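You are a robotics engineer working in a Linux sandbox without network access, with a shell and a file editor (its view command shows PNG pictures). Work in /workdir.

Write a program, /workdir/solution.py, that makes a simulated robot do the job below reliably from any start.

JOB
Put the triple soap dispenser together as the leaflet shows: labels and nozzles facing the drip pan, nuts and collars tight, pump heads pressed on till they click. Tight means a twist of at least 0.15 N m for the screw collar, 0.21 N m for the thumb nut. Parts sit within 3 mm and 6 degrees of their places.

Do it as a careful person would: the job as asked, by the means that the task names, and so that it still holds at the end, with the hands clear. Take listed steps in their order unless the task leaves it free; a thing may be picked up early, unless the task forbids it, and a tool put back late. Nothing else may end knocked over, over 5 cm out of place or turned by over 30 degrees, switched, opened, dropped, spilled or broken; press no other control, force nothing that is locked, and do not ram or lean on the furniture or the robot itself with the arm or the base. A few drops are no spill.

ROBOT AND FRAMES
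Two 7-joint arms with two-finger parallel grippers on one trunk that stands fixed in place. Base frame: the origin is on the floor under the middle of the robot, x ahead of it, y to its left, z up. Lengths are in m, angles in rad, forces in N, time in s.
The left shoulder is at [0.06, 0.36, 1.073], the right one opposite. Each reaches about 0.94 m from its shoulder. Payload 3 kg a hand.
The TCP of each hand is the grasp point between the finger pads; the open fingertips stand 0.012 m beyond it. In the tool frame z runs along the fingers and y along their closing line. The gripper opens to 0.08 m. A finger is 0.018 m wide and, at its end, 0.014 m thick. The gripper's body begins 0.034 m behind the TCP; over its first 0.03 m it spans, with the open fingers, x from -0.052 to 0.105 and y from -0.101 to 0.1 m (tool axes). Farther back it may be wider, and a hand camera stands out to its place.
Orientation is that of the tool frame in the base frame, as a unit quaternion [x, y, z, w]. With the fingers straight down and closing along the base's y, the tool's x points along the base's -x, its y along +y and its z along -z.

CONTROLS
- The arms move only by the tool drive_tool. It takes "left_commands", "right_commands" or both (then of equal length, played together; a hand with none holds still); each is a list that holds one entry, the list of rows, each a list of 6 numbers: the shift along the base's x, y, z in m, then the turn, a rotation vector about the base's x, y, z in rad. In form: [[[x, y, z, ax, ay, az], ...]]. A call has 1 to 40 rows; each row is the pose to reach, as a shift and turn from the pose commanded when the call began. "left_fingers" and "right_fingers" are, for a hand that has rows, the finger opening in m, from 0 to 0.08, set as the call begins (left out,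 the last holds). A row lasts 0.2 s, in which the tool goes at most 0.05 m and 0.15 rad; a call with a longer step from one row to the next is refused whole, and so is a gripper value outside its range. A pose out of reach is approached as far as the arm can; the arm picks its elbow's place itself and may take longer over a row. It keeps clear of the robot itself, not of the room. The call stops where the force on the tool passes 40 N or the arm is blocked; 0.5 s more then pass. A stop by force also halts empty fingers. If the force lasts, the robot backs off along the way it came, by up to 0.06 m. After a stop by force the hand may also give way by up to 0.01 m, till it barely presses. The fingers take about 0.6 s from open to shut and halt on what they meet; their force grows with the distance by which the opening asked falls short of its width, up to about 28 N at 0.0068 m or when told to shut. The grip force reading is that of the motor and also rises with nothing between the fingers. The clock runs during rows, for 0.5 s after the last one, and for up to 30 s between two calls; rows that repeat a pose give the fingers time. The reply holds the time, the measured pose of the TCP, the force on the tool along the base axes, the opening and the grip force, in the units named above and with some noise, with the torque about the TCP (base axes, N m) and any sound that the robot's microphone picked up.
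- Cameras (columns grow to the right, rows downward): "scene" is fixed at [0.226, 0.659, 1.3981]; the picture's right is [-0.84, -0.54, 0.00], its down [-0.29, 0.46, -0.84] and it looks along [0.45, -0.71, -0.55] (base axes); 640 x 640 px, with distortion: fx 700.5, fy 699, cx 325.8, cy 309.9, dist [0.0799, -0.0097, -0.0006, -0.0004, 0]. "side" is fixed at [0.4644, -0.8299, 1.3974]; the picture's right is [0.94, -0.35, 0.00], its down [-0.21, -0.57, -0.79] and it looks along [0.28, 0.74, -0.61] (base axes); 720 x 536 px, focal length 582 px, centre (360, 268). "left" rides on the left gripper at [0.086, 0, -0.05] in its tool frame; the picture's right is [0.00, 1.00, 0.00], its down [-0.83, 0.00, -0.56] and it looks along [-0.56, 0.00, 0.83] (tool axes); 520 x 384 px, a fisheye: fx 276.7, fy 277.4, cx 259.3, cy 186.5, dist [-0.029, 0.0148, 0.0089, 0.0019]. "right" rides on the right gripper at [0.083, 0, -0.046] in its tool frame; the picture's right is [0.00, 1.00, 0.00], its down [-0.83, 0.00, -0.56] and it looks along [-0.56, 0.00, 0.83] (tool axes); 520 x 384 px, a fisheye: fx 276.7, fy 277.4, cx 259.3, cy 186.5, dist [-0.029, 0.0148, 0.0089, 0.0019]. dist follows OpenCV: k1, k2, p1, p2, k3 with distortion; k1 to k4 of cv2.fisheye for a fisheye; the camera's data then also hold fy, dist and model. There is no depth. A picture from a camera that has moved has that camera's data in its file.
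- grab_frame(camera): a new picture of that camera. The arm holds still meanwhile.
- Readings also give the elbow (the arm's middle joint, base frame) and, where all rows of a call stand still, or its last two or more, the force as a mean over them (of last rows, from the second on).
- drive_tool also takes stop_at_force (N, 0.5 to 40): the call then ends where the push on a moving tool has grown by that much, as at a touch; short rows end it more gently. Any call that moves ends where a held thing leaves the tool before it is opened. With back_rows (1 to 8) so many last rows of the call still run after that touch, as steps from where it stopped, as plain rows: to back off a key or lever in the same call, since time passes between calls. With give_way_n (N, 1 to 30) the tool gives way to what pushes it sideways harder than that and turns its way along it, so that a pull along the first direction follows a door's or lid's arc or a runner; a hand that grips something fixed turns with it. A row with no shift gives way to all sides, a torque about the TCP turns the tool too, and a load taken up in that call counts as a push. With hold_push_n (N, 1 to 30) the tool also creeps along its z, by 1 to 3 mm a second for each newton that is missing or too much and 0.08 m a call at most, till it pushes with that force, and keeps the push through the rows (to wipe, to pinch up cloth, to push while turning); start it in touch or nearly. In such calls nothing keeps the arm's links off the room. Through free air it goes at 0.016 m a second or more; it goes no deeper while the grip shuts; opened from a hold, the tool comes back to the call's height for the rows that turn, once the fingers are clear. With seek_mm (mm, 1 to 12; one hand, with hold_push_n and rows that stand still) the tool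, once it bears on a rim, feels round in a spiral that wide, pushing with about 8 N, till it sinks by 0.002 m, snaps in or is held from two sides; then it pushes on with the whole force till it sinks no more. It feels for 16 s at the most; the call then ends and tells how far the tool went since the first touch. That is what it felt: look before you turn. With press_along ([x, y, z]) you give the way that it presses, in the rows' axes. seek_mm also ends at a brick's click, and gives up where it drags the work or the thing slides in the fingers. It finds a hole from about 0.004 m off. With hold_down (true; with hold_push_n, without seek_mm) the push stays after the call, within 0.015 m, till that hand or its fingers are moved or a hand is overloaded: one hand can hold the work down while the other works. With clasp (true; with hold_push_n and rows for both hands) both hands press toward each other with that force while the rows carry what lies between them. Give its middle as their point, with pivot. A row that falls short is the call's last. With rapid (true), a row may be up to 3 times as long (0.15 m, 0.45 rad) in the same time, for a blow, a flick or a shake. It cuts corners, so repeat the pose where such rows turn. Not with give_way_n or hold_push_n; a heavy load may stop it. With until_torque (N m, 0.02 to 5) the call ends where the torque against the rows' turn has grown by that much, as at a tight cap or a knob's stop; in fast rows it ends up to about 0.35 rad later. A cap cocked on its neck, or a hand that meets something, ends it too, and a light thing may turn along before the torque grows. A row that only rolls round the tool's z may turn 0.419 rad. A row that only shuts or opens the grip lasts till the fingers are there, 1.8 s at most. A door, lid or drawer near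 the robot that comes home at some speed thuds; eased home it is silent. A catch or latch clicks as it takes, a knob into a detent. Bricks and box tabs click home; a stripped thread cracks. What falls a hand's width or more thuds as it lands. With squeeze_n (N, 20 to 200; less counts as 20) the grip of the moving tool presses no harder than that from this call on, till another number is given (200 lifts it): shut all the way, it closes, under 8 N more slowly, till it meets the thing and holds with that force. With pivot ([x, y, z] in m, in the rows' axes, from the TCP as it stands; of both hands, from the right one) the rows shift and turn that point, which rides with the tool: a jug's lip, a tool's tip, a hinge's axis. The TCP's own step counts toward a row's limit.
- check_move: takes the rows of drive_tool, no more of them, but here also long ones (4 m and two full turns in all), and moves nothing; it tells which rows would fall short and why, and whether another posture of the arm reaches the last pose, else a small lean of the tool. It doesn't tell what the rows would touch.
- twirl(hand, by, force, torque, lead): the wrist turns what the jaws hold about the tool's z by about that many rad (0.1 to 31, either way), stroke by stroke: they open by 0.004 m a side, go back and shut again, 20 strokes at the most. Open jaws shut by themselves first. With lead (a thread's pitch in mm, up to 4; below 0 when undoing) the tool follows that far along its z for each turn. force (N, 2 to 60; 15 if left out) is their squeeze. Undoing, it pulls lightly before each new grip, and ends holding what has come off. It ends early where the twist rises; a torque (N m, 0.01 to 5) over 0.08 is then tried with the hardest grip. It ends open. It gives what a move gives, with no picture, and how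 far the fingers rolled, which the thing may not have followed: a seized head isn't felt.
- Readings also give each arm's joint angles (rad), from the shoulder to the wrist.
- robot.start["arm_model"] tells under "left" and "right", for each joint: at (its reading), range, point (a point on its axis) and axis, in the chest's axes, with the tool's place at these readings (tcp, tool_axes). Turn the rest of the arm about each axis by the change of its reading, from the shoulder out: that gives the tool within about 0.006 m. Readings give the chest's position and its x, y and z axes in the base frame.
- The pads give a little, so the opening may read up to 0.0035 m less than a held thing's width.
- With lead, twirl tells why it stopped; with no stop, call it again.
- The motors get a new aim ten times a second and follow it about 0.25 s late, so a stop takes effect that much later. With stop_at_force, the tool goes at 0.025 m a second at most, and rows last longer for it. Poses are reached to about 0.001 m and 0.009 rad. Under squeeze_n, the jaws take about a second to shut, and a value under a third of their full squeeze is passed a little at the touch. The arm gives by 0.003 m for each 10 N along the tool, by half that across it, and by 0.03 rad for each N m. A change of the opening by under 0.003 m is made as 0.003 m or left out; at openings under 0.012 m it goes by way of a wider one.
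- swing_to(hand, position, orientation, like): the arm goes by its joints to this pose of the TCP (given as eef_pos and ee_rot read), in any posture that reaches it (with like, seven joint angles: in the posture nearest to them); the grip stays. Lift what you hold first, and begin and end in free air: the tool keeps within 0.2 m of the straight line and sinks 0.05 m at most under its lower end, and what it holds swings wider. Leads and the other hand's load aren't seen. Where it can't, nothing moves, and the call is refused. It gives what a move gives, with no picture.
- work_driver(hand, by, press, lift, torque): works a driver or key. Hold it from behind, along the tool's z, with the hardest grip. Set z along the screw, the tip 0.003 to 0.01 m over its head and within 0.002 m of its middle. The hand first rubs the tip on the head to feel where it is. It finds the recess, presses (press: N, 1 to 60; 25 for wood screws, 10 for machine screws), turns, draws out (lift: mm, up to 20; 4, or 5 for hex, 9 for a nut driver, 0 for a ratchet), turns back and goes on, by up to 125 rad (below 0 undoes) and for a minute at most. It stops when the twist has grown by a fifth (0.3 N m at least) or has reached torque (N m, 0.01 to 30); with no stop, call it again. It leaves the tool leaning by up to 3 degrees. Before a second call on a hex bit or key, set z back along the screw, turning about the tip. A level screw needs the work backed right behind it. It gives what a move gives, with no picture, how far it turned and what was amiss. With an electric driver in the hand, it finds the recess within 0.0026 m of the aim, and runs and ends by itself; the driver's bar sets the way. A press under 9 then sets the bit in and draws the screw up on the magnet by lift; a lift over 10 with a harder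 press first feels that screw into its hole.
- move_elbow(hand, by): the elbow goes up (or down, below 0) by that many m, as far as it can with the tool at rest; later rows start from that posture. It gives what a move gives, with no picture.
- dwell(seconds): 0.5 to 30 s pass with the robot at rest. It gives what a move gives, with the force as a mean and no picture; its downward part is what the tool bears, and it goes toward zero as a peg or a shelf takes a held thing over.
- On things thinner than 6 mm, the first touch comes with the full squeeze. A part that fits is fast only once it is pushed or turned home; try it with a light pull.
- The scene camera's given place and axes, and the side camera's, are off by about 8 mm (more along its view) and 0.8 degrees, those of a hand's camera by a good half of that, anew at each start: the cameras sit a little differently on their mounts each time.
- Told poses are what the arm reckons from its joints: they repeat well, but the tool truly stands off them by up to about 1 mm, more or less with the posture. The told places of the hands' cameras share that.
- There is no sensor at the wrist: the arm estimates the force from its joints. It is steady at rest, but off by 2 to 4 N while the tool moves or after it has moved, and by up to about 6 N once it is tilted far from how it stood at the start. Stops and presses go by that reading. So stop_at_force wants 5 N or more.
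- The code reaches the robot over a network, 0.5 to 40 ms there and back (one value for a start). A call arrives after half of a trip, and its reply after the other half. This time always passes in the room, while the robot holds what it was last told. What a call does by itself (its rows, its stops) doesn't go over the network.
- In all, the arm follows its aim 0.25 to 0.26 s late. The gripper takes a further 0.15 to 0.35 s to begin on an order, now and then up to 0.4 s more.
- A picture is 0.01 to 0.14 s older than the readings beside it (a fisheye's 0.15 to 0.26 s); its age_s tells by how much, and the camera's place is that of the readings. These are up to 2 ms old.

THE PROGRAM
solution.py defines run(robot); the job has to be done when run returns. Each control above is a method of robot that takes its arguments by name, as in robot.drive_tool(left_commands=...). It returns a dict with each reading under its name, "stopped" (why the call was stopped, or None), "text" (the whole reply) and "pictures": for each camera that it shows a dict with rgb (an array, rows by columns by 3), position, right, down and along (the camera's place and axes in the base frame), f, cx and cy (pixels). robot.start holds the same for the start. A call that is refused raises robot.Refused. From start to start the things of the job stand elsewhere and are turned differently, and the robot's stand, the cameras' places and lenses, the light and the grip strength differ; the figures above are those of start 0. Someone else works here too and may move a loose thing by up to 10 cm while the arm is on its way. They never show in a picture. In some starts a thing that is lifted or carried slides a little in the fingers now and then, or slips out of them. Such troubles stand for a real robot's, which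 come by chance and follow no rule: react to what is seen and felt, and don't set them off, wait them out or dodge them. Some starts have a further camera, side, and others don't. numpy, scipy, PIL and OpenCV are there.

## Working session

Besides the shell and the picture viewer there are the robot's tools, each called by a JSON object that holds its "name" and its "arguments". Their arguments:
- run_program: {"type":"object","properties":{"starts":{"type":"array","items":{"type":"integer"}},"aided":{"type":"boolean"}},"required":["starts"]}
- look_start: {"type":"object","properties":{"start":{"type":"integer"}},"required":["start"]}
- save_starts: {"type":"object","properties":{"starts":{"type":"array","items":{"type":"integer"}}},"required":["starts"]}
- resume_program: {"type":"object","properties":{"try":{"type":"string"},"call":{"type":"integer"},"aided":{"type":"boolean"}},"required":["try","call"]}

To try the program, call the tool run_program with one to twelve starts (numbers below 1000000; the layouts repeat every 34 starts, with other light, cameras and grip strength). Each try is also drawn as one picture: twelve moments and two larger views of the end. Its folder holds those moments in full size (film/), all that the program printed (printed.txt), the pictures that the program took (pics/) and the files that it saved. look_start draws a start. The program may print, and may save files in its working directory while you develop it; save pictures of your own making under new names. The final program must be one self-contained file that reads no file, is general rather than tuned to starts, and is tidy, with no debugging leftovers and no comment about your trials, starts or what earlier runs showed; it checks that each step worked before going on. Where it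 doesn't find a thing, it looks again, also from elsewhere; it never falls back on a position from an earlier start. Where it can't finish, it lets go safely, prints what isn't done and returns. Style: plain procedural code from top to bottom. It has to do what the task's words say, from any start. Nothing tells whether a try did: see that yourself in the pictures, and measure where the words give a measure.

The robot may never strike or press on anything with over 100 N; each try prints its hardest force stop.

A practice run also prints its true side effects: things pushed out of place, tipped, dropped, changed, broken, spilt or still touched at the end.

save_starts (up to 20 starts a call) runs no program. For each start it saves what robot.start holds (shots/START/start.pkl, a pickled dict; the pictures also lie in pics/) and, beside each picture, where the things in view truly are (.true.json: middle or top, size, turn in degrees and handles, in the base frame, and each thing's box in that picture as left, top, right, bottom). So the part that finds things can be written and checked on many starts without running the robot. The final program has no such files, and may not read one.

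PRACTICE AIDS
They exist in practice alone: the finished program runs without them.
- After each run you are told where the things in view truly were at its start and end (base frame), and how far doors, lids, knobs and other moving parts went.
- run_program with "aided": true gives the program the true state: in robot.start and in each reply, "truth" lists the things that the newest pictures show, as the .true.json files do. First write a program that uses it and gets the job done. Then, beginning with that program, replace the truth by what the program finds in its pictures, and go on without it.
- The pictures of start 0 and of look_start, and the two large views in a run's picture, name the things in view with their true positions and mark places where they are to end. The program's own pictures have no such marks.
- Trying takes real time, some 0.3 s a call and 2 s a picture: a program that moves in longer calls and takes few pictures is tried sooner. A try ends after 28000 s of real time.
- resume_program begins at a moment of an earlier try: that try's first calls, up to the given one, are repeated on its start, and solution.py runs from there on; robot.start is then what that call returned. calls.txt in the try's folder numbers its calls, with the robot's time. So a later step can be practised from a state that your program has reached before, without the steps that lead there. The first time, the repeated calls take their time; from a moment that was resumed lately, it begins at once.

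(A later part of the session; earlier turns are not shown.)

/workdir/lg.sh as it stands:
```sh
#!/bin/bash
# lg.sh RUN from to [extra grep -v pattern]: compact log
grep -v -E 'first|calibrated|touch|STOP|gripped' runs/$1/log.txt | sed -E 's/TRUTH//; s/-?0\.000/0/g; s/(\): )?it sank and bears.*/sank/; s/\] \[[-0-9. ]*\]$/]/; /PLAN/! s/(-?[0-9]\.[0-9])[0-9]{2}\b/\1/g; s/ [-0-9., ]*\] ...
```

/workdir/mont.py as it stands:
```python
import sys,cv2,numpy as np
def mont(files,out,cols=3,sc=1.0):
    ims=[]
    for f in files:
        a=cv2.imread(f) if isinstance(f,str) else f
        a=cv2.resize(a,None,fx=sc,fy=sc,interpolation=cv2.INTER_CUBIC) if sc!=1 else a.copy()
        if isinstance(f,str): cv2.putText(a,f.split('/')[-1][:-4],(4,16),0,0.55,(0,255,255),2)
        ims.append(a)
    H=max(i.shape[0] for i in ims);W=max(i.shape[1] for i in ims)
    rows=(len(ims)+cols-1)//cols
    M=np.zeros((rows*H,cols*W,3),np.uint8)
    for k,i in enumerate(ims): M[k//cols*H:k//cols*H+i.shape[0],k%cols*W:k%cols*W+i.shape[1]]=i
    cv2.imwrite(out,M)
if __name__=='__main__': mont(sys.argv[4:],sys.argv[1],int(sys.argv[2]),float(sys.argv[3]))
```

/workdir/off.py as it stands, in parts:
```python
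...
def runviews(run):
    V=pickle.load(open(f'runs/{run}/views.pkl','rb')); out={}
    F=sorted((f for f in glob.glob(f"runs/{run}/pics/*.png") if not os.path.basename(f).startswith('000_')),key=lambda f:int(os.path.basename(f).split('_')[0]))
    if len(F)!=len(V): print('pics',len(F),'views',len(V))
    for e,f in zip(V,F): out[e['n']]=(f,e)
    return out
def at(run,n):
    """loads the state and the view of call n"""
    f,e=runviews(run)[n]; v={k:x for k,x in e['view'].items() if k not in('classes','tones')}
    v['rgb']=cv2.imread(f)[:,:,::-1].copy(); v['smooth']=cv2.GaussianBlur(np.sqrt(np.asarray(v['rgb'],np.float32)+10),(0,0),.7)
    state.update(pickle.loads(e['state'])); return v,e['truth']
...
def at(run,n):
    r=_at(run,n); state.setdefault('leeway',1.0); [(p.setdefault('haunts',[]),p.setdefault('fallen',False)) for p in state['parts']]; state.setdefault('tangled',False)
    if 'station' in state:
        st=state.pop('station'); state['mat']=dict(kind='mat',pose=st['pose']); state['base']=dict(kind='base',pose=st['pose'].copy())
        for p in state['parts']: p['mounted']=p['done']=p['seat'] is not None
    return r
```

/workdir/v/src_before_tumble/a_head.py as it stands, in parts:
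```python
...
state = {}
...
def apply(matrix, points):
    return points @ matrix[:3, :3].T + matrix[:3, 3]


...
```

```bash
cd /workdir; for a in "54 head 980" "55 head 967" "59 head 1144"; do set -- $a; echo == $a; python t33.py 028_start$1 $2 $3 | cut -c1-130; done; grep -E 'DROP (head)' runs/028_*/log.txt | sed 's/runs.028_start//; s/.log.txt//' | cut -c1-150
```

```text
== 54 head 980
[([0.628, -0.39, 0.757], -90.0, 13), ([0.744, -0.029, 0.905], -91.0, 0), ([0.745, -0.1, 0.905], -90.0, 0)]
[[ 0.9732 -0.0101 -0.2299 -0.1149]
 [ 0.0057  0.9998 -0.0196 -0.2897]
 [ 0.23    0.0177  0.973   0.0026]] rise 0.01 [ 0.7651 -0.1003  0.7491]
   0.43 right 0.023 [-0.005 -0.003  0.023] 47 inf [ 0.68  0.29 -0.68] roll -2.7 fing 6.561 body 12.169 False
   0.43 right 0.023 [-0.005 -0.003  0.023] 47 inf [ 0.68  0.29 -0.68] roll -2.7 fing 6.192 body 12.169 False
   0.432 right 0.023 [-0.004 -0.002  0.021] 47 inf [ 0.68  0.29 -0.68] roll -2.7 fing 4.534 body 10.142 False
   0.432 right 0.023 [-0.004 -0.002  0.021] 47 inf [ 0.68  0.29 -0.68] roll -2.7 fing 4.165 body 10.142 False
   0.412 right 0.008 [-0.028  0.     0.024] 37 inf [ 0.61  0.02 -0.8 ] roll -0.623 fing 3.682 body 6.063 True
   0.412 right 0.008 [-0.028  0.     0.024] 37 inf [ 0.61  0.02 -0.8 ] roll 2.519 fing 3.682 body 6.063 True
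   0.412 right 0.008 [-0.028  0.     0.024] 37 inf [ 0.61  0.02 -0.8 ] roll -0.623 fing 3.611 body 6.063 True
   0.412 right 0.008 [-0.028  0.     0.024] 37 inf [ 0.61  0.02 -0.8 ] roll 2.519 fing 3.611 body 6.063 True
   0.416 right 0.008 [-0.029  0.     0.023] 48 inf [ 0.75  0.02 -0.67] roll 2.646 fing 3.328 body 12.176 True
   0.416 right 0.008 [-0.029  0.     0.023] 48 inf [ 0.75  0.02 -0.67] roll 2.646 fing 3.257 body 12.176 True
   0.434 right 0.023 [-0.004 -0.002  0.024] 37 inf [ 0.56  0.21 -0.8 ] roll 0.13 fing 7.219 body 3.081 True
   0.434 right 0.023 [-0.004 -0.002  0.024] 37 inf [ 0.56  0.21 -0.8 ] roll 0.13 fing 7.588 body 3.081 True
[[ 0.9997  0.0017  0.0254 -0.0009]
 [-0.0017  1.      0.0021  0.001 ]
 [-0.0254 -0.0022  0.9997  0.1459]] rise 0.016 [ 0.7651 -0.1003  0.7491]
   0.633 right 0.008 [-0.04   0.     0.019] 1 0.025 [-0.03 -0.   -1.  ] roll -1.158 fing 20.0 body 20.0 True
   0.634 right 0.008 [-0.04   0.     0.024] 1 0.025 [-0.03 -0.   -1.  ] roll -1.158 fing 20.0 body 20.0 True
   0.691 left 0.008 [-0.04   0.     0.019] 11 0.239 [ 0.18 -0.   -0.98] roll 1.419 fing 20.0 body 20.0 True
   0.593 right 0.008 [-0.04   0.     0.019] 11 0.184 [ 0.18 -0.   -0.98] roll -1.182 fing 20.0 body 20.0 True
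   0.69 left 0.008 [-0.041  0.     0.024] 11 0.234 [ 0.18 -0.   -0.98] roll 1.419 fing 20.0 body 20.0 True
   0.593 right 0.008 [-0.041  0.     0.024] 11 0.184 [ 0.18 -0.   -0.98] roll -1.182 fing 20.0 body 20.0 True
   0.676 right 0.008 [-0.04   0.     0.019] 13 0.235 [-0.23 -0.   -0.97] roll -1.151 fing 20.0 body 20.0 True
   0.678 right 0.008 [-0.039  0.     0.024] 13 0.235 [-0.23 -0.   -0.97] roll -1.151 fing 20.0 body 20.0 True
   0.66 left 0.008 [-0.04   0.     0.019] 23 0.393 [ 0.38 -0.   -0.92] roll 1.478 fing 20.0 body 20.0 True
   0.559 right 0.008 [-0.04   0.     0.019] 23 0.487 [ 0.38 -0.   -0.92] roll -1.226 fing 20.0 body 20.0 True
   0.658 left 0.008 [-0.042  0.     0.024] 23 0.393 [ 0.38 -0.   -0.92] roll 1.478 fing 20.0 body 20.0 True
   0.557 right 0.008 [-0.042  0.     0.024] 23 0.475 [ 0.38 -0.   -0.92] roll -1.226 fing 20.0 body 20.0 True
== 55 head 967
found head 0.35370146146027004 
[([0.664, -0.326, 0.758], -18.0, 85), ([0.718, -0.39, 0.757], -90.0, 13), ([0.745, -0.03, 0.905], -91.0, 0)]
[[-0.6145 -0.1738 -0.7695 -0.1066]
 [ 0.7785  0.024  -0.6271 -0.2034]
 [ 0.1274 -0.9845  0.1205  0.0105]] rise 0.008 [ 0.7652 -0.1002  0.7491]
   0.569 right 0.063 [-0.021 -0.017  0.016] 14 0.247 [-0.23  0.09 -0.97] roll -0.126 fing 0.295 body -3.362 
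   0.569 right 0.063 [-0.021 -0.017  0.016] 14 0.247 [-0.23  0.09 -0.97] roll -0.126 fing 0.516 body -3.362 
   0.702 right 0.063 [-0.019 -0.     0.003] 52 1.077 [-0.63 -0.48 -0.62] roll -0.194 fing -4.47 body -3.683 
   0.702 right 0.063 [-0.019 -0.     0.003] 52 1.077 [-0.63 -0.48 -0.62] roll -0.194 fing -4.485 body -3.683 
   0.701 right 0.063 [-0.02  -0.008  0.004] 52 1.064 [-0.63 -0.48 -0.62] roll -0.187 fing -0.33 body -3.713 
   0.701 right 0.063 [-0.02  -0.008  0.004] 52 1.064 [-0.63 -0.48 -0.62] roll -0.187 fing -0.166 body -3.713 
   0.486 right 0.063 [-0.021 -0.012  0.02 ] 28 0.742 [ 0.23  0.42 -0.88] roll 0.077 fing -4.727 body -3.639 
   0.701 right 0.063 [-0.02  -0.005  0.004] 52 1.064 [-0.63 -0.48 -0.62] roll -0.189 fing -3.284 body -3.73 
   0.701 right 0.063 [-0.02  -0.005  0.004] 52 1.064 [-0.63 -0.48 -0.62] roll -0.189 fing -3.119 body -3.73 
   0.569 right 0.063 [-0.021 -0.015  0.016] 14 0.247 [-0.23  0.09 -0.97] roll -0.126 fing 0.224 body -3.815 
   0.569 right 0.063 [-0.021 -0.015  0.016] 14 0.247 [-0.23  0.09 -0.97] roll -0.126 fing 0.062 body -3.815 
   0.486 right 0.063 [-0.021 -0.012  0.02 ] 28 0.742 [ 0.23  0.42 -0.88] roll 0.077 fing -4.843 body -3.639 
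[[ 0.9841 -0.0247 -0.1758 -0.0263]
 [ 0.0165  0.9987 -0.048  -0.2894]
 [ 0.1768  0.0443  0.9833  0.0026]] rise 0.01 [ 0.7652 -0.1002  0.7491]
   0.582 right 0.063 [-0.021 -0.002  0.024] 49 0.859 [ 0.17  0.74 -0.65] roll -1.891 fing -0.627 body 7.405 
   0.582 right 0.063 [-0.021 -0.005  0.024] 49 0.859 [ 0.17  0.74 -0.65] roll -1.888 fing -0.76 body 7.925 
   0.604 right 0.063 [-0.019 -0.002  0.024] 48 0.83 [ 0.04  0.74 -0.67] roll -1.79 fing -0.831 body 7.602 
   0.583 right 0.063 [-0.021 -0.008  0.024] 49 0.859 [ 0.17  0.74 -0.65] roll -1.885 fing -0.893 body 7.793 
   0.605 right 0.063 [-0.019 -0.005  0.024] 48 0.83 [ 0.04  0.74 -0.67] roll -1.787 fing -0.964 body 10.073 
   0.584 right 0.063 [-0.021 -0.011  0.024] 49 0.859 [ 0.17  0.74 -0.65] roll -1.883 fing -1.025 body 7.66 
   0.606 right 0.063 [-0.019 -0.008  0.024] 48 0.83 [ 0.04  0.74 -0.67] roll -1.784 fing -1.096 body 9.987 
   0.547 right 0.063 [-0.02   0.     0.021] 11 0.407 [ 0.18  0.05 -0.98] roll 0.89 fing -1.107 body 0.356 
   0.585 right 0.063 [-0.021 -0.014  0.024] 49 0.859 [ 0.17  0.74 -0.65] roll -1.88 fing -1.158 body 7.527 
   0.607 right 0.063 [-0.019 -0.011  0.024] 48 0.83 [ 0.04  0.74 -0.67] roll -1.782 fing -1.229 body 9.854 
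   0.547 right 0.063 [-0.02  -0.004  0.021] 11 0.403 [ 0.18  0.05 -0.98] roll 0.897 fing -1.284 body 4.311 
   0.582 right 0.063 [-0.021 -0.002  0.024] 49 0.859 [ 0.17  0.74 -0.65] roll -1.891 fing -1.316 body 7.405 
== 59 head 1144
found head 0.1907180425774776 
found head 0.40555683346515464 
[([0.752, 0.074, 0.905], -89.0, 0), ([0.736, -0.297, 0.757], -61.0, 13), ([0.804, -0.283, 0.757], -83.0, 13)]
[[ 0.9724 -0.1186 -0.2008  0.0472]
 [ 0.1108  0.9926 -0.0493 -0.2844]
 [ 0.2052  0.0257  0.9784  0.0028]] rise 0.026000000000000002 [ 0.7652 -0.0002  0.7492]
   0.635 right 0.008 [-0.04   0.     0.019] 1 0.026 [-0.01  0.03 -1.  ] roll -0.752 fing -1.213 body -0.73 
   0.635 right 0.008 [-0.04   0.     0.019] 1 0.143 [-0.01  0.03 -1.  ] roll 2.39 fing -1.213 body -0.73 
   0.58 right 0.023 [-0.006 -0.003  0.022] 56 inf [ 0.71  0.43 -0.56] roll -2.623 fing 2.719 body -1.104 
   0.58 right 0.023 [-0.006 -0.003  0.022] 56 inf [ 0.71  0.43 -0.56] roll -2.623 fing 2.701 body -1.104 
   0.647 right 0.008 [-0.025  0.     0.024] 1 0.026 [-0.01  0.03 -1.  ] roll -0.753 fing 8.38 body -1.174 
   0.647 right 0.008 [-0.025 -0.     0.024] 1 0.143 [-0.01  0.03 -1.  ] roll 2.389 fing 8.38 body -1.174 
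   0.647 right 0.008 [-0.025  0.     0.024] 1 0.026 [-0.01  0.03 -1.  ] roll -0.753 fing 8.483 body -1.174 
   0.647 right 0.008 [-0.025 -0.     0.024] 1 0.143 [-0.01  0.03 -1.  ] roll 2.389 fing 8.483 body -1.174 
   0.583 right 0.023 [-0.004 -0.002  0.02 ] 56 inf [ 0.71  0.43 -0.56] roll -2.623 fing 2.799 body -1.499 
   0.607 right 0.023 [-0.001  0.     0.018] 24 inf [ 0.4   0.07 -0.91] roll -0.743 fing 4.764 body -1.503 
   0.607 right 0.023 [-0.001  0.     0.018] 24 inf [ 0.4   0.07 -0.91] roll 2.398 fing 4.764 body -1.503 
   0.607 right 0.023 [-0.001  0.     0.018] 24 inf [ 0.4   0.07 -0.91] roll -0.743 fing 4.867 body -1.503 
[[ 0.8555 -0.4863 -0.1781 -0.0103]
 [ 0.4725  0.8737 -0.1156 -0.286 ]
 [ 0.2118  0.0147  0.9772  0.0027]] rise 0.014 [ 0.7652 -0.0002  0.7492]
   0.552 right 0.023 [-0.004 -0.002  0.024] 36 1.012 [ 0.38  0.44 -0.81] roll -2.656 fing 5.202 body 6.155 False
   0.547 right 0.023 [-0.005 -0.003  0.023] 46 1.19 [ 0.45  0.57 -0.69] roll -2.456 fing 4.849 body 7.783 False
   0.547 right 0.023 [-0.005 -0.003  0.023] 46 1.19 [ 0.45  0.57 -0.69] roll -2.456 fing 2.729 body 7.783 False
   0.552 right 0.023 [-0.004 -0.002  0.024] 36 1.012 [ 0.38  0.44 -0.81] roll -2.656 fing 2.44 body 6.155 False
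   0.554 right 0.023 [-0.003 -0.001  0.021] 36 1.015 [ 0.38  0.44 -0.81] roll -2.656 fing 2.33 body 4.45 False
   0.549 right 0.023 [-0.004 -0.002  0.021] 46 1.191 [ 0.45  0.57 -0.69] roll -2.456 fing 2.276 body 5.631 False
   0.535 right 0.023 [-0.006 -0.001  0.023] 47 1.542 [ 0.55  0.49 -0.68] roll -2.676 fing 7.11 body 2.58 False
   0.535 right 0.023 [-0.006 -0.001  0.023] 47 1.542 [ 0.55  0.49 -0.68] roll -2.676 fing 4.66 body 2.58 False
   0.541 right 0.023 [-0.002 -0.     0.017] 47 1.541 [ 0.55  0.49 -0.68] roll -2.676 fing 1.853 body 2.289 False
   0.549 right 0.023 [-0.004 -0.002  0.021] 46 1.191 [ 0.45  0.57 -0.69] roll -2.456 fing 1.122 body 5.631 False
   0.554 right 0.023 [-0.003 -0.001  0.021] 36 1.015 [ 0.38  0.44 -0.81] roll -2.656 fing 0.949 body 4.45 
   0.538 right 0.023 [-0.004 -0.001  0.021] 47 1.541 [ 0.55  0.49 -0.68] roll -2.676 fing 4.58 body 1.511 
43:1005 t2046 DROP head 988 3.0 from [0.045 -0.179 0.156] at [0.058 -0.256 0.009] z1.00 TRUTH(err [-0.215 -0.960 0.967] tilt 0/0 dyaw 1)
46:1229 t2469 DROP head 1145 3.7 from [-0.043 -0.113 0.162] at [0.146 0.164 -0.000] z0.03 TRUTH(err [205.0 292.4 -15.7] tilt 88/85 dyaw -143)
46:1378 t2765 DROP head 1242 0.9 from [0.056 -0.356 0.134] LOST TRUTH(err [-9.9 38.6 136.5] tilt 0/85 dyaw 22)
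46:1414 t2830 DROP head 1397 4.0 from [-0.009 -0.041 0.184] at [-0.033 -0.199 0.012] z0.05 TRUTH(err [-1.3 0.2 -0.6] tilt 87/85 dyaw 56)
54:818 t1794 DROP head 801 1.9 from [0.022 -0.302 0.156] at [0.025 -0.301 0.010] z0.98 TRUTH(err [-0.196 -0.645 -0.568] tilt 13/13 dyaw -0)
54:910 t1965 DROP head 893 1.4 from [-0.116 -0.290 0.139] at [-0.117 -0.290 0.010] z0.97 TRUTH(err [0.863 -0.461 -0.193] tilt 13/13 dyaw 0)
55:872 t1888 DROP head 855 1.4 from [-0.026 -0.290 0.159] at [-0.028 -0.290 0.011] z0.98 TRUTH(err [0.061 -0.449 1.038] tilt 11/13 dyaw 1)
55:967 t2052 DROP head 934 2.4 from [-0.074 -0.184 0.159] at [-0.113 -0.208 0.011] z0.12 TRUTH(err [-0.293 0.357 0.277] tilt 83/85 dyaw 56)
56:1826 t3686 DROP head 1658 3.1 from [-0.016 -0.151 0.160] LOST TRUTH(err [25.2 64.4 50.4] tilt 1/84 dyaw 35)
59:1028 t2041 DROP head 1011 2.4 from [-0.083 -0.267 0.135] at [-0.101 -0.336 0.010] z0.98 TRUTH(err [0.689 -0.933 -0.496] tilt 13/13 dyaw 0)
59:1060 t2097 DROP head 1043 2.0 from [0.064 -0.290 0.140] at [0.046 -0.285 0.011] z0.98 TRUTH(err [0.431 -0.223 0.684] tilt 12/13 dyaw 1)
63:1039 t1969 DROP head 1022 2.9 from [0.005 -0.337 0.106] at [0.028 -0.314 0.009] z0.98 TRUTH(err [0.9 1.9 -0.9] tilt 12/13 dyaw 0)
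63:1221 t2333 DROP head 1204 3.7 from [-0.108 -0.242 0.134] at [-0.102 -0.232 0.009] z0.20 TRUTH(err [0.4 0.5 -2.5] tilt 78/85 dyaw -54)
66:574 t1112 DROP head 557 1.7 from [0.006 -0.375 0.046] at [0.050 -0.334 0.008] z1.00 TRUTH(err [-0.639 -1.026 0.191] tilt 0/0 dyaw -0)
```

```bash
cd /workdir; cat t28.py; cat ed.py; cat src/d_camera.py | grep -n '^def' 
```

```text
from t10 import *
print({k:len(v) for k,v in GRIPS.items()})
rng=np.random.default_rng(int(sys.argv[1]))
OFF={'nut':(0,.13,.1175),'pump':(0,0,.128),'collar':(0,0,.1215),'head':(0,0,.152)}
for kind in sys.argv[2:]:
  for rest in TUMBLES.get(kind,RESTS[kind]):
    print('\n',kind,rest,end=': ')
    for i in range(3):
        world_from_truth(int(rng.choice([1,5,9,12,20,29])),rng,0); S=state['base']
        for f,y in zip([p for p in state['parts'] if p['kind']=='flask'],POCKETS.values()): f.update(pose=S['pose']@pose((0,y,.012)),mounted=True,done=True)
        parts_named('bar')[0].update(pose=S['pose']@pose((0,0,.104)),mounted=True); parts_named('pan')[0].update(pose=S['pose']@pose((-.062,0,.012)),mounted=True); parts_named('grate')[0].update(pose=S['pose']@pose((-.062,0,.016)),mounted=True)
        if kind not in('pump','nut'):
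            for f,y in zip(parts_named('pump'),POCKETS.values()): f.update(pose=S['pose']@pose((0,y,.128)),mounted=True)
        P=parts_named(kind); p=P[0]
        for q in P[1:]: q['done']=True
        while 1:
            y=rng.uniform(.17,.36) if kind=='collar' else rng.uniform(-.37,-.29)
            p['pose']=S['pose']@pose((rng.uniform(-.17,.07),y,0),turn(UP,rng.uniform(0,7))@rest_rotation(rest)); p['pose']=set_down(p)
            if room_around(apply(p['pose'],SKIN[kind]),scenery(p)).min()>.004: break
        do(kind,S,OFF[kind]); sys.stdout.flush()
class F:
    def __init__(s,name):
        import glob; s.f=glob.glob('/workdir/src/%s_*.py'%name)[0]; s.s=open(s.f).read()
    def rep(s,a,b):
        assert s.s.count(a)==1,(a,s.s.count(a)); s.s=s.s.replace(a,b); return s
    def cut(s,a,b,new):
        assert s.s.count(a)==1,(a,s.s.count(a)); i=s.s.index(a); j=s.s.index(b,i) if b else len(s.s); s.s=s.s[:i]+new+s.s[j:]; return s
    def __enter__(s): return s
    def __exit__(s,t,*a):
        if t is None: open(s.f,'w').write(s.s)
8:def make_view(hand, picture, tool, width):
16:def camera_pose(view, mount=None):
20:def project(view, points, mount=None):
28:def sight_lines(view, pixels, mount=None):
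36:def sample(image, pixels, how=cv2.INTER_LINEAR):
42:def in_frame(view, pixels):
48:def visible(view, points, things):
59:def calibrate_by_features(views):
93:def visible_edges(view, thing, others):
104:def edge_field(view):
113:def doubled(normals):
117:def edge_evidence(thing, views, others):
124:def align(thing, views, others, spread, frame):
143:def match_edges(view, thing, others, reach):
165:def fit(thing, views, others, spread, reaches=None, frame=None, with_mount=False):
202:def refit(thing, views, others, spread, frame=None):
```

```bash
cd /workdir; grep -E 'DROP (pump|nut|collar|flask|shamp|cond|body)' runs/028_*/log.txt | sed 's/runs.028_start//; s/.log.txt//; s/TRUTH(err [^]]*\]//' | cut -c1-130; ./lg.sh 028_start66 540 720
```

```text
43:283 t474 DROP body wash 267 3.8 from [-0.049 0.157 0.164] at [-0.147 0.166 0.024] z-0.00  tilt 90/90 dyaw -90)
43:371 t598 DROP conditioner 355 1.6 from [-0.001 0.211 0.193] at [0.001 0.210 0.046] z1.00  tilt 0/0 dyaw 0)
43:425 t672 DROP shampoo 408 3.4 from [0.037 0.343 0.203] at [0.017 0.445 0.013] z-0.00  tilt 90/90 dyaw 129)
43:683 t1397 DROP pump 667 1.5 from [0.021 -0.223 0.208] at [0.020 -0.224 0.091] z1.00  tilt 0/0)
43:742 t1494 DROP collar 725 2.5 from [0.016 0.186 0.182] at [0.025 0.250 0.007] z1.00  tilt 0/0)
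43:772 t1543 DROP collar 755 1.2 from [-0.054 0.320 0.155] at [-0.053 0.319 0.008] z1.00  tilt 0/0)
43:864 t1742 DROP collar 847 3.3 from [-0.076 0.228 0.138] at [-0.087 0.262 0.007] z1.00  tilt 0/0)
46:255 t414 DROP conditioner 238 1.0 from [-0.130 0.225 0.093] at [-0.061 0.218 0.025] z-0.00  tilt 90/90 dyaw -122)
46:378 t624 DROP shampoo 346 3.4 from [0.000 0.070 0.192] at [0.090 0.159 0.024] z0.00  tilt 90/90 dyaw 58)
46:660 t1244 DROP nut 643 1.8 from [-0.126 -0.283 0.178] at [-0.129 -0.280 0.012] z1.00  tilt 1/5)
46:767 t1559 DROP pump 751 1.6 from [-0.111 -0.223 0.208] at [-0.112 -0.223 0.091] z1.00  tilt 0/0)
46:843 t1679 DROP pump 827 1.3 from [0.021 -0.223 0.196] at [0.022 -0.224 0.091] z1.00  tilt 1/0)
46:900 t1774 DROP collar 883 1.2 from [0.045 0.341 0.156] at [0.045 0.342 0.009] z1.00  tilt 1/0)
46:933 t1824 DROP collar 916 3.5 from [-0.019 0.160 0.175] at [-0.029 0.244 0.008] z1.00  tilt 0/0)
54:242 t387 DROP conditioner 225 1.7 from [-0.072 0.126 0.099] at [-0.111 0.199 0.046] z1.00  tilt 0/0 dyaw -0)
54:523 t1144 DROP pump 471 1.7 from [-0.046 -0.224 0.221] at [-0.045 -0.223 0.091] z1.00  tilt 0/0)
54:716 t1582 DROP collar 699 1.5 from [-0.011 0.341 0.075] at [-0.011 0.341 0.008] z0.99  tilt 7/0)
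55:285 t475 DROP shampoo 269 2.3 from [0.016 0.450 0.203] at [0.017 0.450 0.036] z1.00  tilt 0/0 dyaw 1)
55:363 t588 DROP nut 346 1.3 from [0.009 -0.340 0.160] at [0.008 -0.341 0.013] z1.00  tilt 0/0)
55:513 t1111 DROP pump 496 1.0 from [-0.112 -0.222 0.170] at [-0.111 -0.223 0.091] z1.00  tilt 0/0)
55:543 t1164 DROP pump 527 2.3 from [-0.045 -0.223 0.220] at [-0.045 -0.223 0.091] z1.00  tilt 0/0)
55:787 t1700 DROP collar 770 0.9 from [-0.074 0.339 0.075] at [-0.076 0.338 0.009] z1.00  tilt 0/0)
56:214 t369 DROP body wash 198 2.2 from [-0.024 0.108 0.193] at [-0.026 0.259 0.024] z0.00  tilt 90/90 dyaw 77)
56:661 t1394 DROP pump 515 3.8 from [-0.084 -0.157 0.238] LOST  tilt 5/0)
56:1586 t3194 DROP collar 1569 3.7 from [-0.000 0.070 0.196] at [-0.028 0.232 0.009] z1.00  tilt 0/0)
59:302 t493 DROP body wash 286 3.0 from [0.049 0.346 0.202] at [0.082 0.544 0.009] z0.00  tilt 90/90 dyaw -168)
59:414 t662 DROP shampoo 398 3.4 from [-0.009 0.108 0.193] at [-0.031 0.216 0.024] z-0.00  tilt 90/90 dyaw -95)
59:518 t814 DROP nut 501 2.1 from [0.011 -0.359 0.159] at [0.000 -0.369 0.012] z1.00  tilt 0/0)
59:603 t1093 DROP nut 586 1.7 from [0.064 -0.337 0.160] at [0.066 -0.337 0.012] z1.00  tilt 0/0)
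59:785 t1524 DROP collar 767 2.0 from [-0.041 0.273 0.176] at [-0.036 0.269 0.008] z1.00  tilt 0/0)
59:876 t1723 DROP collar 859 1.6 from [0.055 0.294 0.136] at [0.054 0.295 0.008] z1.00  tilt 0/0)
63:300 t476 DROP conditioner 283 3.2 from [-0.001 0.001 0.108] at [-0.148 0.087 0.025] z0.00  tilt 90/90 dyaw -90)
63:390 t605 DROP shampoo 374 1.7 from [-0.030 0.233 0.192] at [0.053 0.192 0.024] z-0.00  tilt 90/90 dyaw -155)
63:522 t794 DROP nut 505 1.0 from [-0.027 -0.343 0.139] at [-0.026 -0.343 0.011] z1.00  tilt 0/0)
63:800 t1555 DROP pump 676 3.9 from [-0.061 -0.089 0.238] LOST  tilt 0/81)
63:900 t1735 DROP pump 814 3.1 from [-0.029 -0.107 0.238] at [0.011 -0.253 0.012] z0.10  tilt 84/84)
63:930 t1786 DROP pump 913 2.7 from [0.021 -0.224 0.236] at [0.021 -0.223 0.091] z1.00  tilt 0/0)
66:298 t486 DROP body wash 283 1.6 from [0.025 0.219 0.186] at [0.033 0.220 0.046] z1.00  tilt 1/0 dyaw -1)
66:484 t810 DROP nut 466 2.0 from [-0.044 -0.297 0.179] at [-0.041 -0.298 0.012] z1.00  tilt 1/0)
66:678 t1278 DROP nut 660 2.0 from [0.037 -0.259 0.179] at [0.039 -0.258 0.013] z1.00  tilt 0/0)
66:747 t1387 DROP pump 731 2.5 from [-0.111 -0.224 0.236] at [-0.112 -0.223 0.090] z1.00  tilt 1/0)
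66:800 t1471 DROP pump 784 3.1 from [-0.036 -0.173 0.238] at [-0.045 -0.224 0.090] z1.00  tilt 0/0)
66:852 t1549 DROP pump 836 1.8 from [0.020 -0.223 0.221] at [0.021 -0.223 0.091] z1.00  tilt 0/0)
66:1037 t1951 DROP collar 1020 3.2 from [0.042 0.208 0.134] at [0.052 0.236 0.009] z1.00  tilt 0/0)
543 t1064 base 0.73 [0.3 -0.1 -0.0] -0.16 [0.7 -0.0 0.7]
543 t1064 home nut True 0.15
543 t1064 PLAN head right 0.37 spare [0 0 -1.000 0.830 -0.319 0.768] [0 0 -1.000 0.686 -0.461 0.758] 0.0233
557 t1089 MISHAP the head slipped out of the fingers
574 t1112 found head 0.51 (err [-0.6 -1.0 0.1] tilt 0/0 dyaw -0)
574 t1112 DROP head 557 1.7 from [0.0 -0.3 0.0] at [0.0 -0.3 0.0] z1.00 (err [-0.6 -1.0 0.1] tilt 0/0 dyaw -0)
574 t1112 PLAN head right 0.30 spare [0 0 -1.000 0.815 -0.335 0.767] [0 0 -1.000 0.686 -0.461 0.758] 0.0233
590 t1149 held head 0.64 [1.2 0.2 -1.0] [-0.2 -1.0 1.9] (err [-0.5 -2.6 1.5] tilt 1/0 dyaw -2) 0.0228
592 t1152 lowered head 0.97 True [00 00]
596 t1156 MISHAP there is no way to move the nut
612 t1179 found nut 0.54 (err [0.1 -2.1 0.6] tilt 1/0)
612 t1179 MISHAP there is no way to move the nut
628 t1200 found nut 0.52 (err [0.1 -2.0 0.8] tilt 1/0)
628 t1200 MISHAP there is no way to move the nut
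644 t1222 found nut 0.53 (err [0.1 -2.1 0.8] tilt 1/0)
644 t1222 PLAN nut right 2.26 seat [0.076 0.714 -0.696 0.801 -0.261 0.766] [0.707 -0.001 -0.707 0.763 0.129 0.884] 0.0273
659 t1249 HEARD drive_tool heard: thud
660 t1252 MISHAP the nut slipped out of the fingers
678 t1278 found nut 0.52 (err [0.2 -1.5 1.1] tilt 0/0)
678 t1278 DROP nut 660 2.0 from [0.0 -0.2 0.1] at [0.0 -0.2 0.0] z1.00 (err [0.2 -1.5 1.1] tilt 0/0)
678 t1278 MISHAP there is no way to move the nut
693 t1300 found nut 0.54 (err [-0.1 -1.4 0.8] tilt 1/0)
693 t1300 PLAN nut right 2.25 seat [0.072 0.712 -0.698 0.804 -0.262 0.766] [0.707 -0.001 -0.707 0.763 0.129 0.884] 0.0273
711 t1340 held nut 0.86 [1.7 0.7 -0.0] [-0.0 -0.2 -0.0] (err [-0.1 -1.1 1.7] tilt 0/1) 0.0262
713 t1343 lowered nut 1.86 True [00 00]
717 t1347 FAIL nut there is no way to move the nut
717 t1347 PLAN pump right 0.68 seat [-0.054 0.201 -0.978 0.655 -0.225 0.874] [0.180 0.104 -0.978 0.764 0.068 0.898] 0.0135
```

```bash
cd /workdir; cat > t34.py <<'E'
from off import *
for run,name,ns in (('56','pump',(540,1089,1410,1826)),('63','pump',(700,830,975,1130)),('46','head',(1165,1260,1414)),('56','head',(1680,))):
    R=runviews('028_start'+run)
    for n in ns:
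        k=max(k for k in R if k<=n); seen={}
        for kk in [q for q in sorted(R) if q<=k][-3:]:
            for t in R[kk][1]['truth']:
                if name==t['name'].split()[-1]: seen[tuple(np.round(t['centre'],2))]=t
        v,T=at('028_start'+run,k); inv=np.linalg.inv(state['mat']['pose'])
        print(run,n,[(apply(inv,np.array(t['centre'])).round(3).tolist(),t['yaw'],t['tilt']) for t in seen.values()])
E
python t34.py; sed -n 88,210p src/d_camera.py
```

```text
56 540 [([-0.06, -0.152, 0.018], 147.0, 78), ([-0.045, -0.223, 0.069], -90.0, 0), ([0.021, -0.223, 0.069], -90.0, 0)]
56 1089 [([-0.06, -0.152, 0.018], 147.0, 79), ([-0.062, -0.049, 0.039], -150.0, 87), ([0.001, 0.071, 0.093], -15.0, 0)]
56 1410 [([-0.06, -0.151, 0.018], 147.0, 79), ([-0.062, -0.048, 0.039], -150.0, 87), ([0.0, 0.072, 0.093], -15.0, 0)]
56 1826 [([-0.061, -0.151, 0.017], 145.0, 79), ([-0.062, -0.048, 0.039], -147.0, 86), ([-0.002, 0.071, 0.093], -12.0, 0)]
63 700 [([-0.071, -0.091, 0.033], 173.0, 81), ([-0.045, -0.223, 0.069], -90.0, 0), ([0.021, -0.224, 0.069], -90.0, 0)]
63 830 [([-0.072, -0.092, 0.033], 169.0, 81), ([0.013, -0.233, 0.009], -23.0, 84), ([0.021, -0.224, 0.069], -90.0, 0)]
63 975 [([-0.073, -0.093, 0.033], 169.0, 81), ([0.012, -0.234, 0.009], -24.0, 84), ([-0.0, 0.069, 0.093], -121.0, 0)]
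63 1130 [([-0.073, -0.093, 0.033], 169.0, 81), ([0.012, -0.234, 0.009], -27.0, 84), ([-0.0, 0.069, 0.093], -121.0, 0)]
46 1165 [([-0.079, -0.133, 0.019], 63.0, 85), ([-0.044, -0.29, 0.01], -90.0, 0), ([0.061, -0.379, 0.01], 4.0, 0)]
46 1260 [([-0.079, -0.133, 0.019], 63.0, 85), ([-0.044, -0.29, 0.01], -90.0, 0), ([0.071, -0.417, 0.0], -18.0, 85)]
46 1414 [([-0.079, -0.133, 0.019], 63.0, 85), ([-0.024, -0.181, 0.009], 107.0, 85), ([0.071, -0.417, 0.0], -18.0, 85)]
56 1680 [([-0.135, -0.29, 0.01], -90.0, 0), ([-0.061, -0.217, 0.112], -125.0, 84), ([0.045, -0.29, 0.01], -90.0, 0)]
    return mount


# ---------------------------------------------------------------- fitting shapes to edges

def visible_edges(view, thing, others):
    """Points on the thing's edges that the picture should show: in its own frame, as pixels, and their normals."""
    place, eye = thing['pose'], camera_pose(view)[:3, 3]
    spacing = max(0.002, 0.018 * np.linalg.norm(eye - place[:3, 3]))
    samples = edge_samples(thing['kind'], apply(np.linalg.inv(place), eye), spacing)
    samples = samples[visible(view, apply(place, samples[:, :3]), [thing, *others])]
    pixels = project(view, apply(place, samples[:, :3]))
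    tangent = unit(project(view, apply(place, samples[:, :3] + 1e-4 * samples[:, 3:])) - pixels)
    return samples[:, :3], pixels, tangent[:, ::-1] * (-1, 1)


def edge_field(view):
    """Each pixel's edge as a vector at twice the angle of its normal, up to 1 long on the edge's crest."""
    if 'field' not in view:
        across, down = (cv2.Sobel(view['smooth'], -1, *order, scale=0.125) for order in ((1, 0), (0, 1)))
        field = np.stack([np.sum(across ** 2 - down ** 2, axis=2), np.sum(2 * across * down, axis=2)], axis=-1)
        view['field'] = field / (cv2.dilate(np.linalg.norm(field, axis=2), np.ones((5, 5)))[..., None] + 0.1)
    return view['field']


def doubled(normals):
    return np.c_[normals[:, 0] ** 2 - normals[:, 1] ** 2, 2 * normals[:, 0] * normals[:, 1]]


def edge_evidence(thing, views, others):
    """How strongly the pictures show edges that run along the thing's own: about 0.55 where it is, 0.1 by chance."""
    edges = [(view, *visible_edges(view, thing, others)[1:]) for view in views]
    total = sum(np.sum(sample(edge_field(view), pixels[None]) * doubled(normals)) for view, pixels, normals in edges if len(pixels))
    return total / max(25, sum(len(pixels) for _, pixels, _ in edges))


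def align(thing, views, others, spread, frame):
    """Tries many steps within the spread and returns the one that lays the thing's edges best on the pictures'."""
    edges = [visible_edges(view, thing, others) for view in views]
    count = max(25, sum(len(points) for points, _, _ in edges))
    steps = np.zeros((30, 6))
    for blur, shrink in ((3, 1.2), (2, 0.5), (1.3, 0.25), (0.8, 0.12), (0.5, 0.06)):
        tried = np.repeat(np.vstack([steps, np.zeros((4, 6))]), 30, axis=0)
        steps = np.vstack([steps, tried + shrink * spread * state['random'].normal(size=tried.shape)])
        scores = -0.006 * np.sum((steps / spread) ** 2, axis=1)
        for view, (points, _, normals) in zip(views, edges):
            if len(points):
                local = apply(np.linalg.inv(frame) @ thing['pose'], points)
                moved = local @ Rotation.from_rotvec(-steps[:, 3:]).as_matrix() + steps[:, None, :3]
                field = sample(cv2.GaussianBlur(edge_field(view), (0, 0), blur), project(view, apply(frame, moved)))
                scores += np.hypot(1, blur) * np.sum(field * doubled(normals), axis=(1, 2)) / count
        steps = steps[np.argsort(-scores)[:30]]
    return steps[0]


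def match_edges(view, thing, others, reach):
    """Looks across each visible model edge for the picture's edge.

    Returns the model points, the pixels found, the edges' normals and how many points were tried."""
    points, pixels, normal = visible_edges(view, thing, others)
    if not len(points):
        return points, pixels, normal, 0
    tangent = normal[:, ::-1] * (1, -1)
    offsets = np.arange(-reach - 1, reach + 1.01, 0.25)
    across = pixels[:, None] + offsets[:, None] * normal[:, None]
    profile = sum(sample(view['smooth'], across + side * tangent[:, None], cv2.INTER_CUBIC) for side in (-1.2, 0, 1.2)) / 3
    slope = np.linalg.norm(profile[:, 4:] - profile[:, :-4], axis=2)
    before, here, after = slope[:, :-2], slope[:, 1:-1], slope[:, 2:]
    offsets = offsets[3:-3]
    merit = np.sqrt(here) * np.exp(-0.5 * (offsets / reach) ** 2) * ((here >= before) & (here >= after) & (here > 0.3))
    best = np.arange(len(merit)), merit.argmax(1)
    found = merit[best] > 0
    fine = 0.125 * (before[best] - after[best]) / np.minimum(before[best] - 2 * here[best] + after[best], -1e-6)
    targets = pixels + (offsets[best[1]] + fine)[:, None] * normal
    return points[found], targets[found], normal[found], len(points)


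def fit(thing, views, others, spread, reaches=None, frame=None, with_mount=False):
    """Moves a thing so that its edges lie on those in the pictures. Returns the share of edges that agree.

    The spread tells how far it may be off along and about the axes of the frame (the base's, if none is given)."""
    anchor = thing['pose']
    if frame is None:
        frame = pose(middle(thing))
    offset = np.linalg.inv(frame) @ anchor
    mount = state['mount'][views[0]['hand']]
    spread = np.r_[spread, MOUNT_SPREAD / 4] if with_mount else np.array(spread)
    step = np.zeros(len(spread))
    if reaches is None:
        step, reaches = align(thing, views, others, spread, frame), (2, 1.5, 1.5)
        thing['pose'] = nudged(frame, step) @ offset
    for reach in reaches:
        matches = [match_edges(view, thing, others, reach) for view in views]

        def misfit(values):
            place = nudged(frame, values[:6]) @ offset
            return np.concatenate([
                np.sum((project(view, apply(place, points), mount + values[6:] if with_mount else None) - targets) * normals, axis=1)
                for view, (points, targets, normals, _) in zip(views, matches)])

        errors = misfit(step)
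        slopes = np.column_stack([(misfit(step + 1e-5 * e) - errors) / 1e-5 for e in np.eye(len(step))])
        change = np.zeros(len(step))
        for scale in (reach, reach / 2, reach / 3, reach / 3):
            weights = 1 / (1 + ((errors + slopes @ change) / scale) ** 2) * min(1, 60 / max(1, len(errors)))
            change = -np.linalg.solve(slopes.T * weights @ slopes + np.diag(spread ** -2.0),
                                      slopes.T * weights @ errors + step / spread ** 2)
        step += change
        thing['pose'] = nudged(frame, step[:6]) @ offset
        if with_mount:
            state['mount'][views[0]['hand']] = mount + step[6:]
    return np.sum(abs(misfit(step)) < 0.7) / max(25, sum(match[3] for match in matches))


def refit(thing, views, others, spread, frame=None):
    """Fits a thing close to where it is thought to be, or farther off if the pictures clearly agree better there."""
    far = dict(thing)
    share = fit(thing, views, others, 0.4 * np.array(spread), (2.5, 2, 1.5), frame)
    far_share = fit(far, views, others, spread, None, frame)
    if far_share > share + 0.08:
        thing['pose'], share = far['pose'], far_share
    return share
```

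```bash
cd /workdir; cat > t35.py <<'E'
from off import *
ims=[]
for run,n in (('56',532),('56',1089),('63',693),('46',1162),('56',1675),('63',830)):
    R=runviews('028_start'+run); k=max(k for k in R if k<=n); ks=[q for q in sorted(R) if q<=k][-2:]
    print(run,ks)
    for q in ks: ims.append(cv2.imread(R[q][0]))
cv2.imwrite('v/o.png',np.vstack([np.hstack(ims[i:i+4]) for i in (0,4,8)]))
E
python t35.py
```

```text
56 [527, 532]
56 [1086, 1089]
63 [687, 692]
46 [1157, 1162]
56 [1670, 1675]
63 [825, 830]
```

View /workdir/v/o.png

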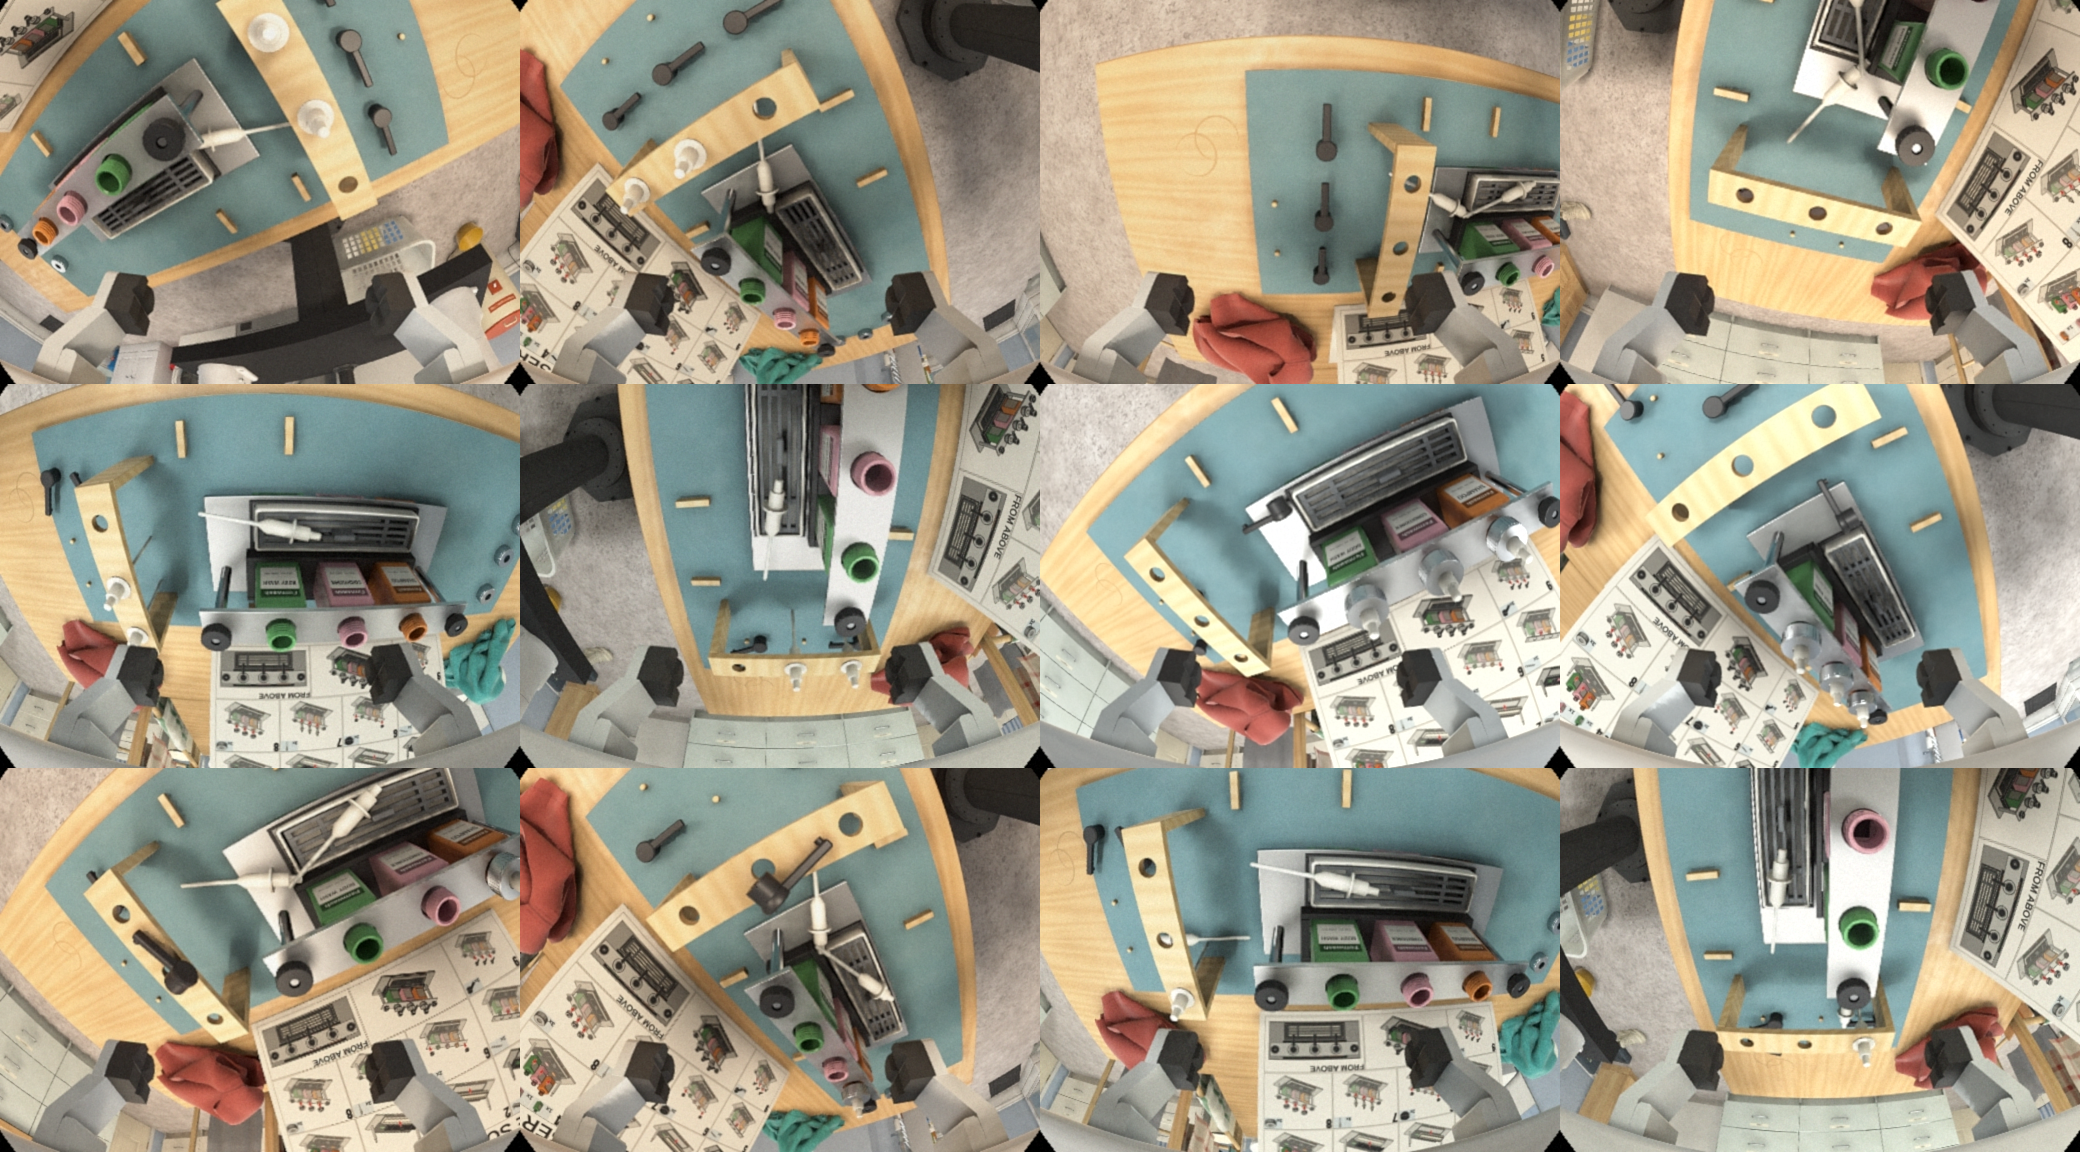

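```bash
cd /workdir; cp -r src v/src_before_raised; sed -n 1,58p src/d_camera.py; grep -n 'ground_height\|set_down' src/*.py t10.py t30.py | cut -c1-150; cat t30.py | head -40
```

```text
# ---------------------------------------------------------------- cameras

# How far a hand's camera may sit off its told place, along and about its own axes.
MOUNT_SPREAD = np.array([0.005, 0.005, 0.008, 0.01, 0.01, 0.01])


def make_view(hand, picture, tool, width):
    u, _, v = np.linalg.svd(np.column_stack([picture['right'], picture['down'], picture['along']]))
    return dict(hand=hand, tool=tool, width=width, told=pose(picture['position'], u @ v), rgb=np.asarray(picture['rgb']),
                focal=np.array([picture['f'], picture['fy']]), centre=np.array([picture['cx'], picture['cy']]),
                lens=np.r_[picture['dist'][::-1], 1.0],
                smooth=cv2.GaussianBlur(np.sqrt(np.asarray(picture['rgb'], np.float32) + 10), (0, 0), 0.7))


def camera_pose(view, mount=None):
    return nudged(view['told'], state['mount'][view['hand']] if mount is None else mount)


def project(view, points, mount=None):
    camera = camera_pose(view, mount)
    local = (points - camera[:3, 3]) @ camera[:3, :3]
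    radius = np.hypot(local[..., 0], local[..., 1]) + 1e-12
    angle = np.arctan2(radius, local[..., 2])
    return view['centre'] + view['focal'] * local[..., :2] * (angle * np.polyval(view['lens'], angle ** 2) / radius)[..., None]


def sight_lines(view, pixels, mount=None):
    flat = (pixels - view['centre']) / view['focal']
    angle = radius = np.linalg.norm(flat, axis=1) + 1e-12
    for _ in range(8):
        angle = radius / np.polyval(view['lens'], angle ** 2)
    return np.c_[flat * (np.sin(angle) / radius)[:, None], np.cos(angle)] @ camera_pose(view, mount)[:3, :3].T


def sample(image, pixels, how=cv2.INTER_LINEAR):
    """The image's values at an array of pixels with two leading axes."""
    pixels = pixels.astype(np.float32)
    return cv2.remap(image, pixels[..., 0], pixels[..., 1], how)


def in_frame(view, pixels):
    height, width = view['rgb'].shape[:2]
    u, v = pixels[..., 0], pixels[..., 1]
    return (u > 6) & (u < width - 7) & (v > 6) & (v < 0.88 * height) & (np.hypot(u - width / 2, v - height / 2) < 0.57 * width)


def visible(view, points, things):
    """Tells for each point whether it is in the picture and not behind the fingers or one of the things."""
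    eye = camera_pose(view)[:3, 3]
    seen = in_frame(view, project(view, points))
    fingers = finger_solids(view['width']) + [0, 0, 0, 0.002, 0.0015, 0.002, 0]
    for solids, place in [(fingers, view['tool'])] + [(SHAPES[t['kind']]['solids'], t['pose']) for t in things]:
        inverse = np.linalg.inv(place)
        seen[seen] = ~hidden_by(solids, apply(inverse, points[seen]), apply(inverse, eye))
    return seen


src/e_find.py:65:def ground_height(points, grounds=(MAT, *SUPPORTS)):
src/e_find.py:79:def set_down(part):
src/e_find.py:83:    heights = np.max(ground_height(skin) - TIPPINGS[:, 2] @ (skin - centre).T, axis=1)
src/e_find.py:159:    ground, guesses = ground_height(CELLS, [MAT]), []
src/e_find.py:171:        trial['pose'] = set_down(trial)
src/e_find.py:197:    part['pose'] = set_down(part)
src/e_find.py:217:    off_ground = max(0, abs(np.min(skin[:, 2] - ground_height(skin))) - 0.005)
src/e_find.py:233:            trial['pose'] = set_down(trial)
src/f_plan.py:226:        ground = ground_height(skin)
t10.py:10:        if t['tilt'] and k!='head': th['pose']=set_down(th)
t10.py:23:                if np.ptp(ground_height(sk))==0 and room_around(sk,scenery(p)).min()>.012 and -.19<L[0]<.1 and not -.265<L[1]<-.18: p['pose'
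from off import *
import off
for run in sys.argv[1:]:
    R=runviews(run); N=sorted(R); s=int(run.split('start')[1]); T=truth(s); out=[]
    for hand in HANDS:
        ns=[n for n in N if R[n][1]['view']['hand']==hand][:7]; V=[at(run,n)[0] for n in ns]; at(run,[n for n in N if n>ns[-1]][0])
        # the next look comes after the touch for the right hand: take the mount and the world as they are then
        P=[p for p in state['parts'] if p['side']==hand and p['kind']!='pump']
        for p in P: p.update(lost=True,pose=state['mat']['pose']@pose(HOLDERS[p['name']][0]) if p['name'] in HOLDERS else None)
        if hand=='right': shift_world(pose(state['bias']['right']-state['bias'][state['hand']]))
        sc={}
        off.note=lambda *a: sc.__setitem__(len(sc),a)
        find_in(V,P); last={}
        for p in P:
            e=min([np.linalg.norm(apply(p['pose'],np.array(MID[p['kind']]))[:2]-t['centre'][:2]) for t in T if p['kind'] in t['name']]) if not p['lost'] else 9
            if p['lost'] or e>.004 and not (p['kind']=='nut' and e>.03): out.append(f"!!{p['name']}:{'lost' if p['lost'] else round(1000*e)}")
        out.append(' '.join(f"{a[1][:3]}{a[2]:.2f}"for a in sc.values() if a[2]<.5))
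    print(run,*out,flush=True)
```

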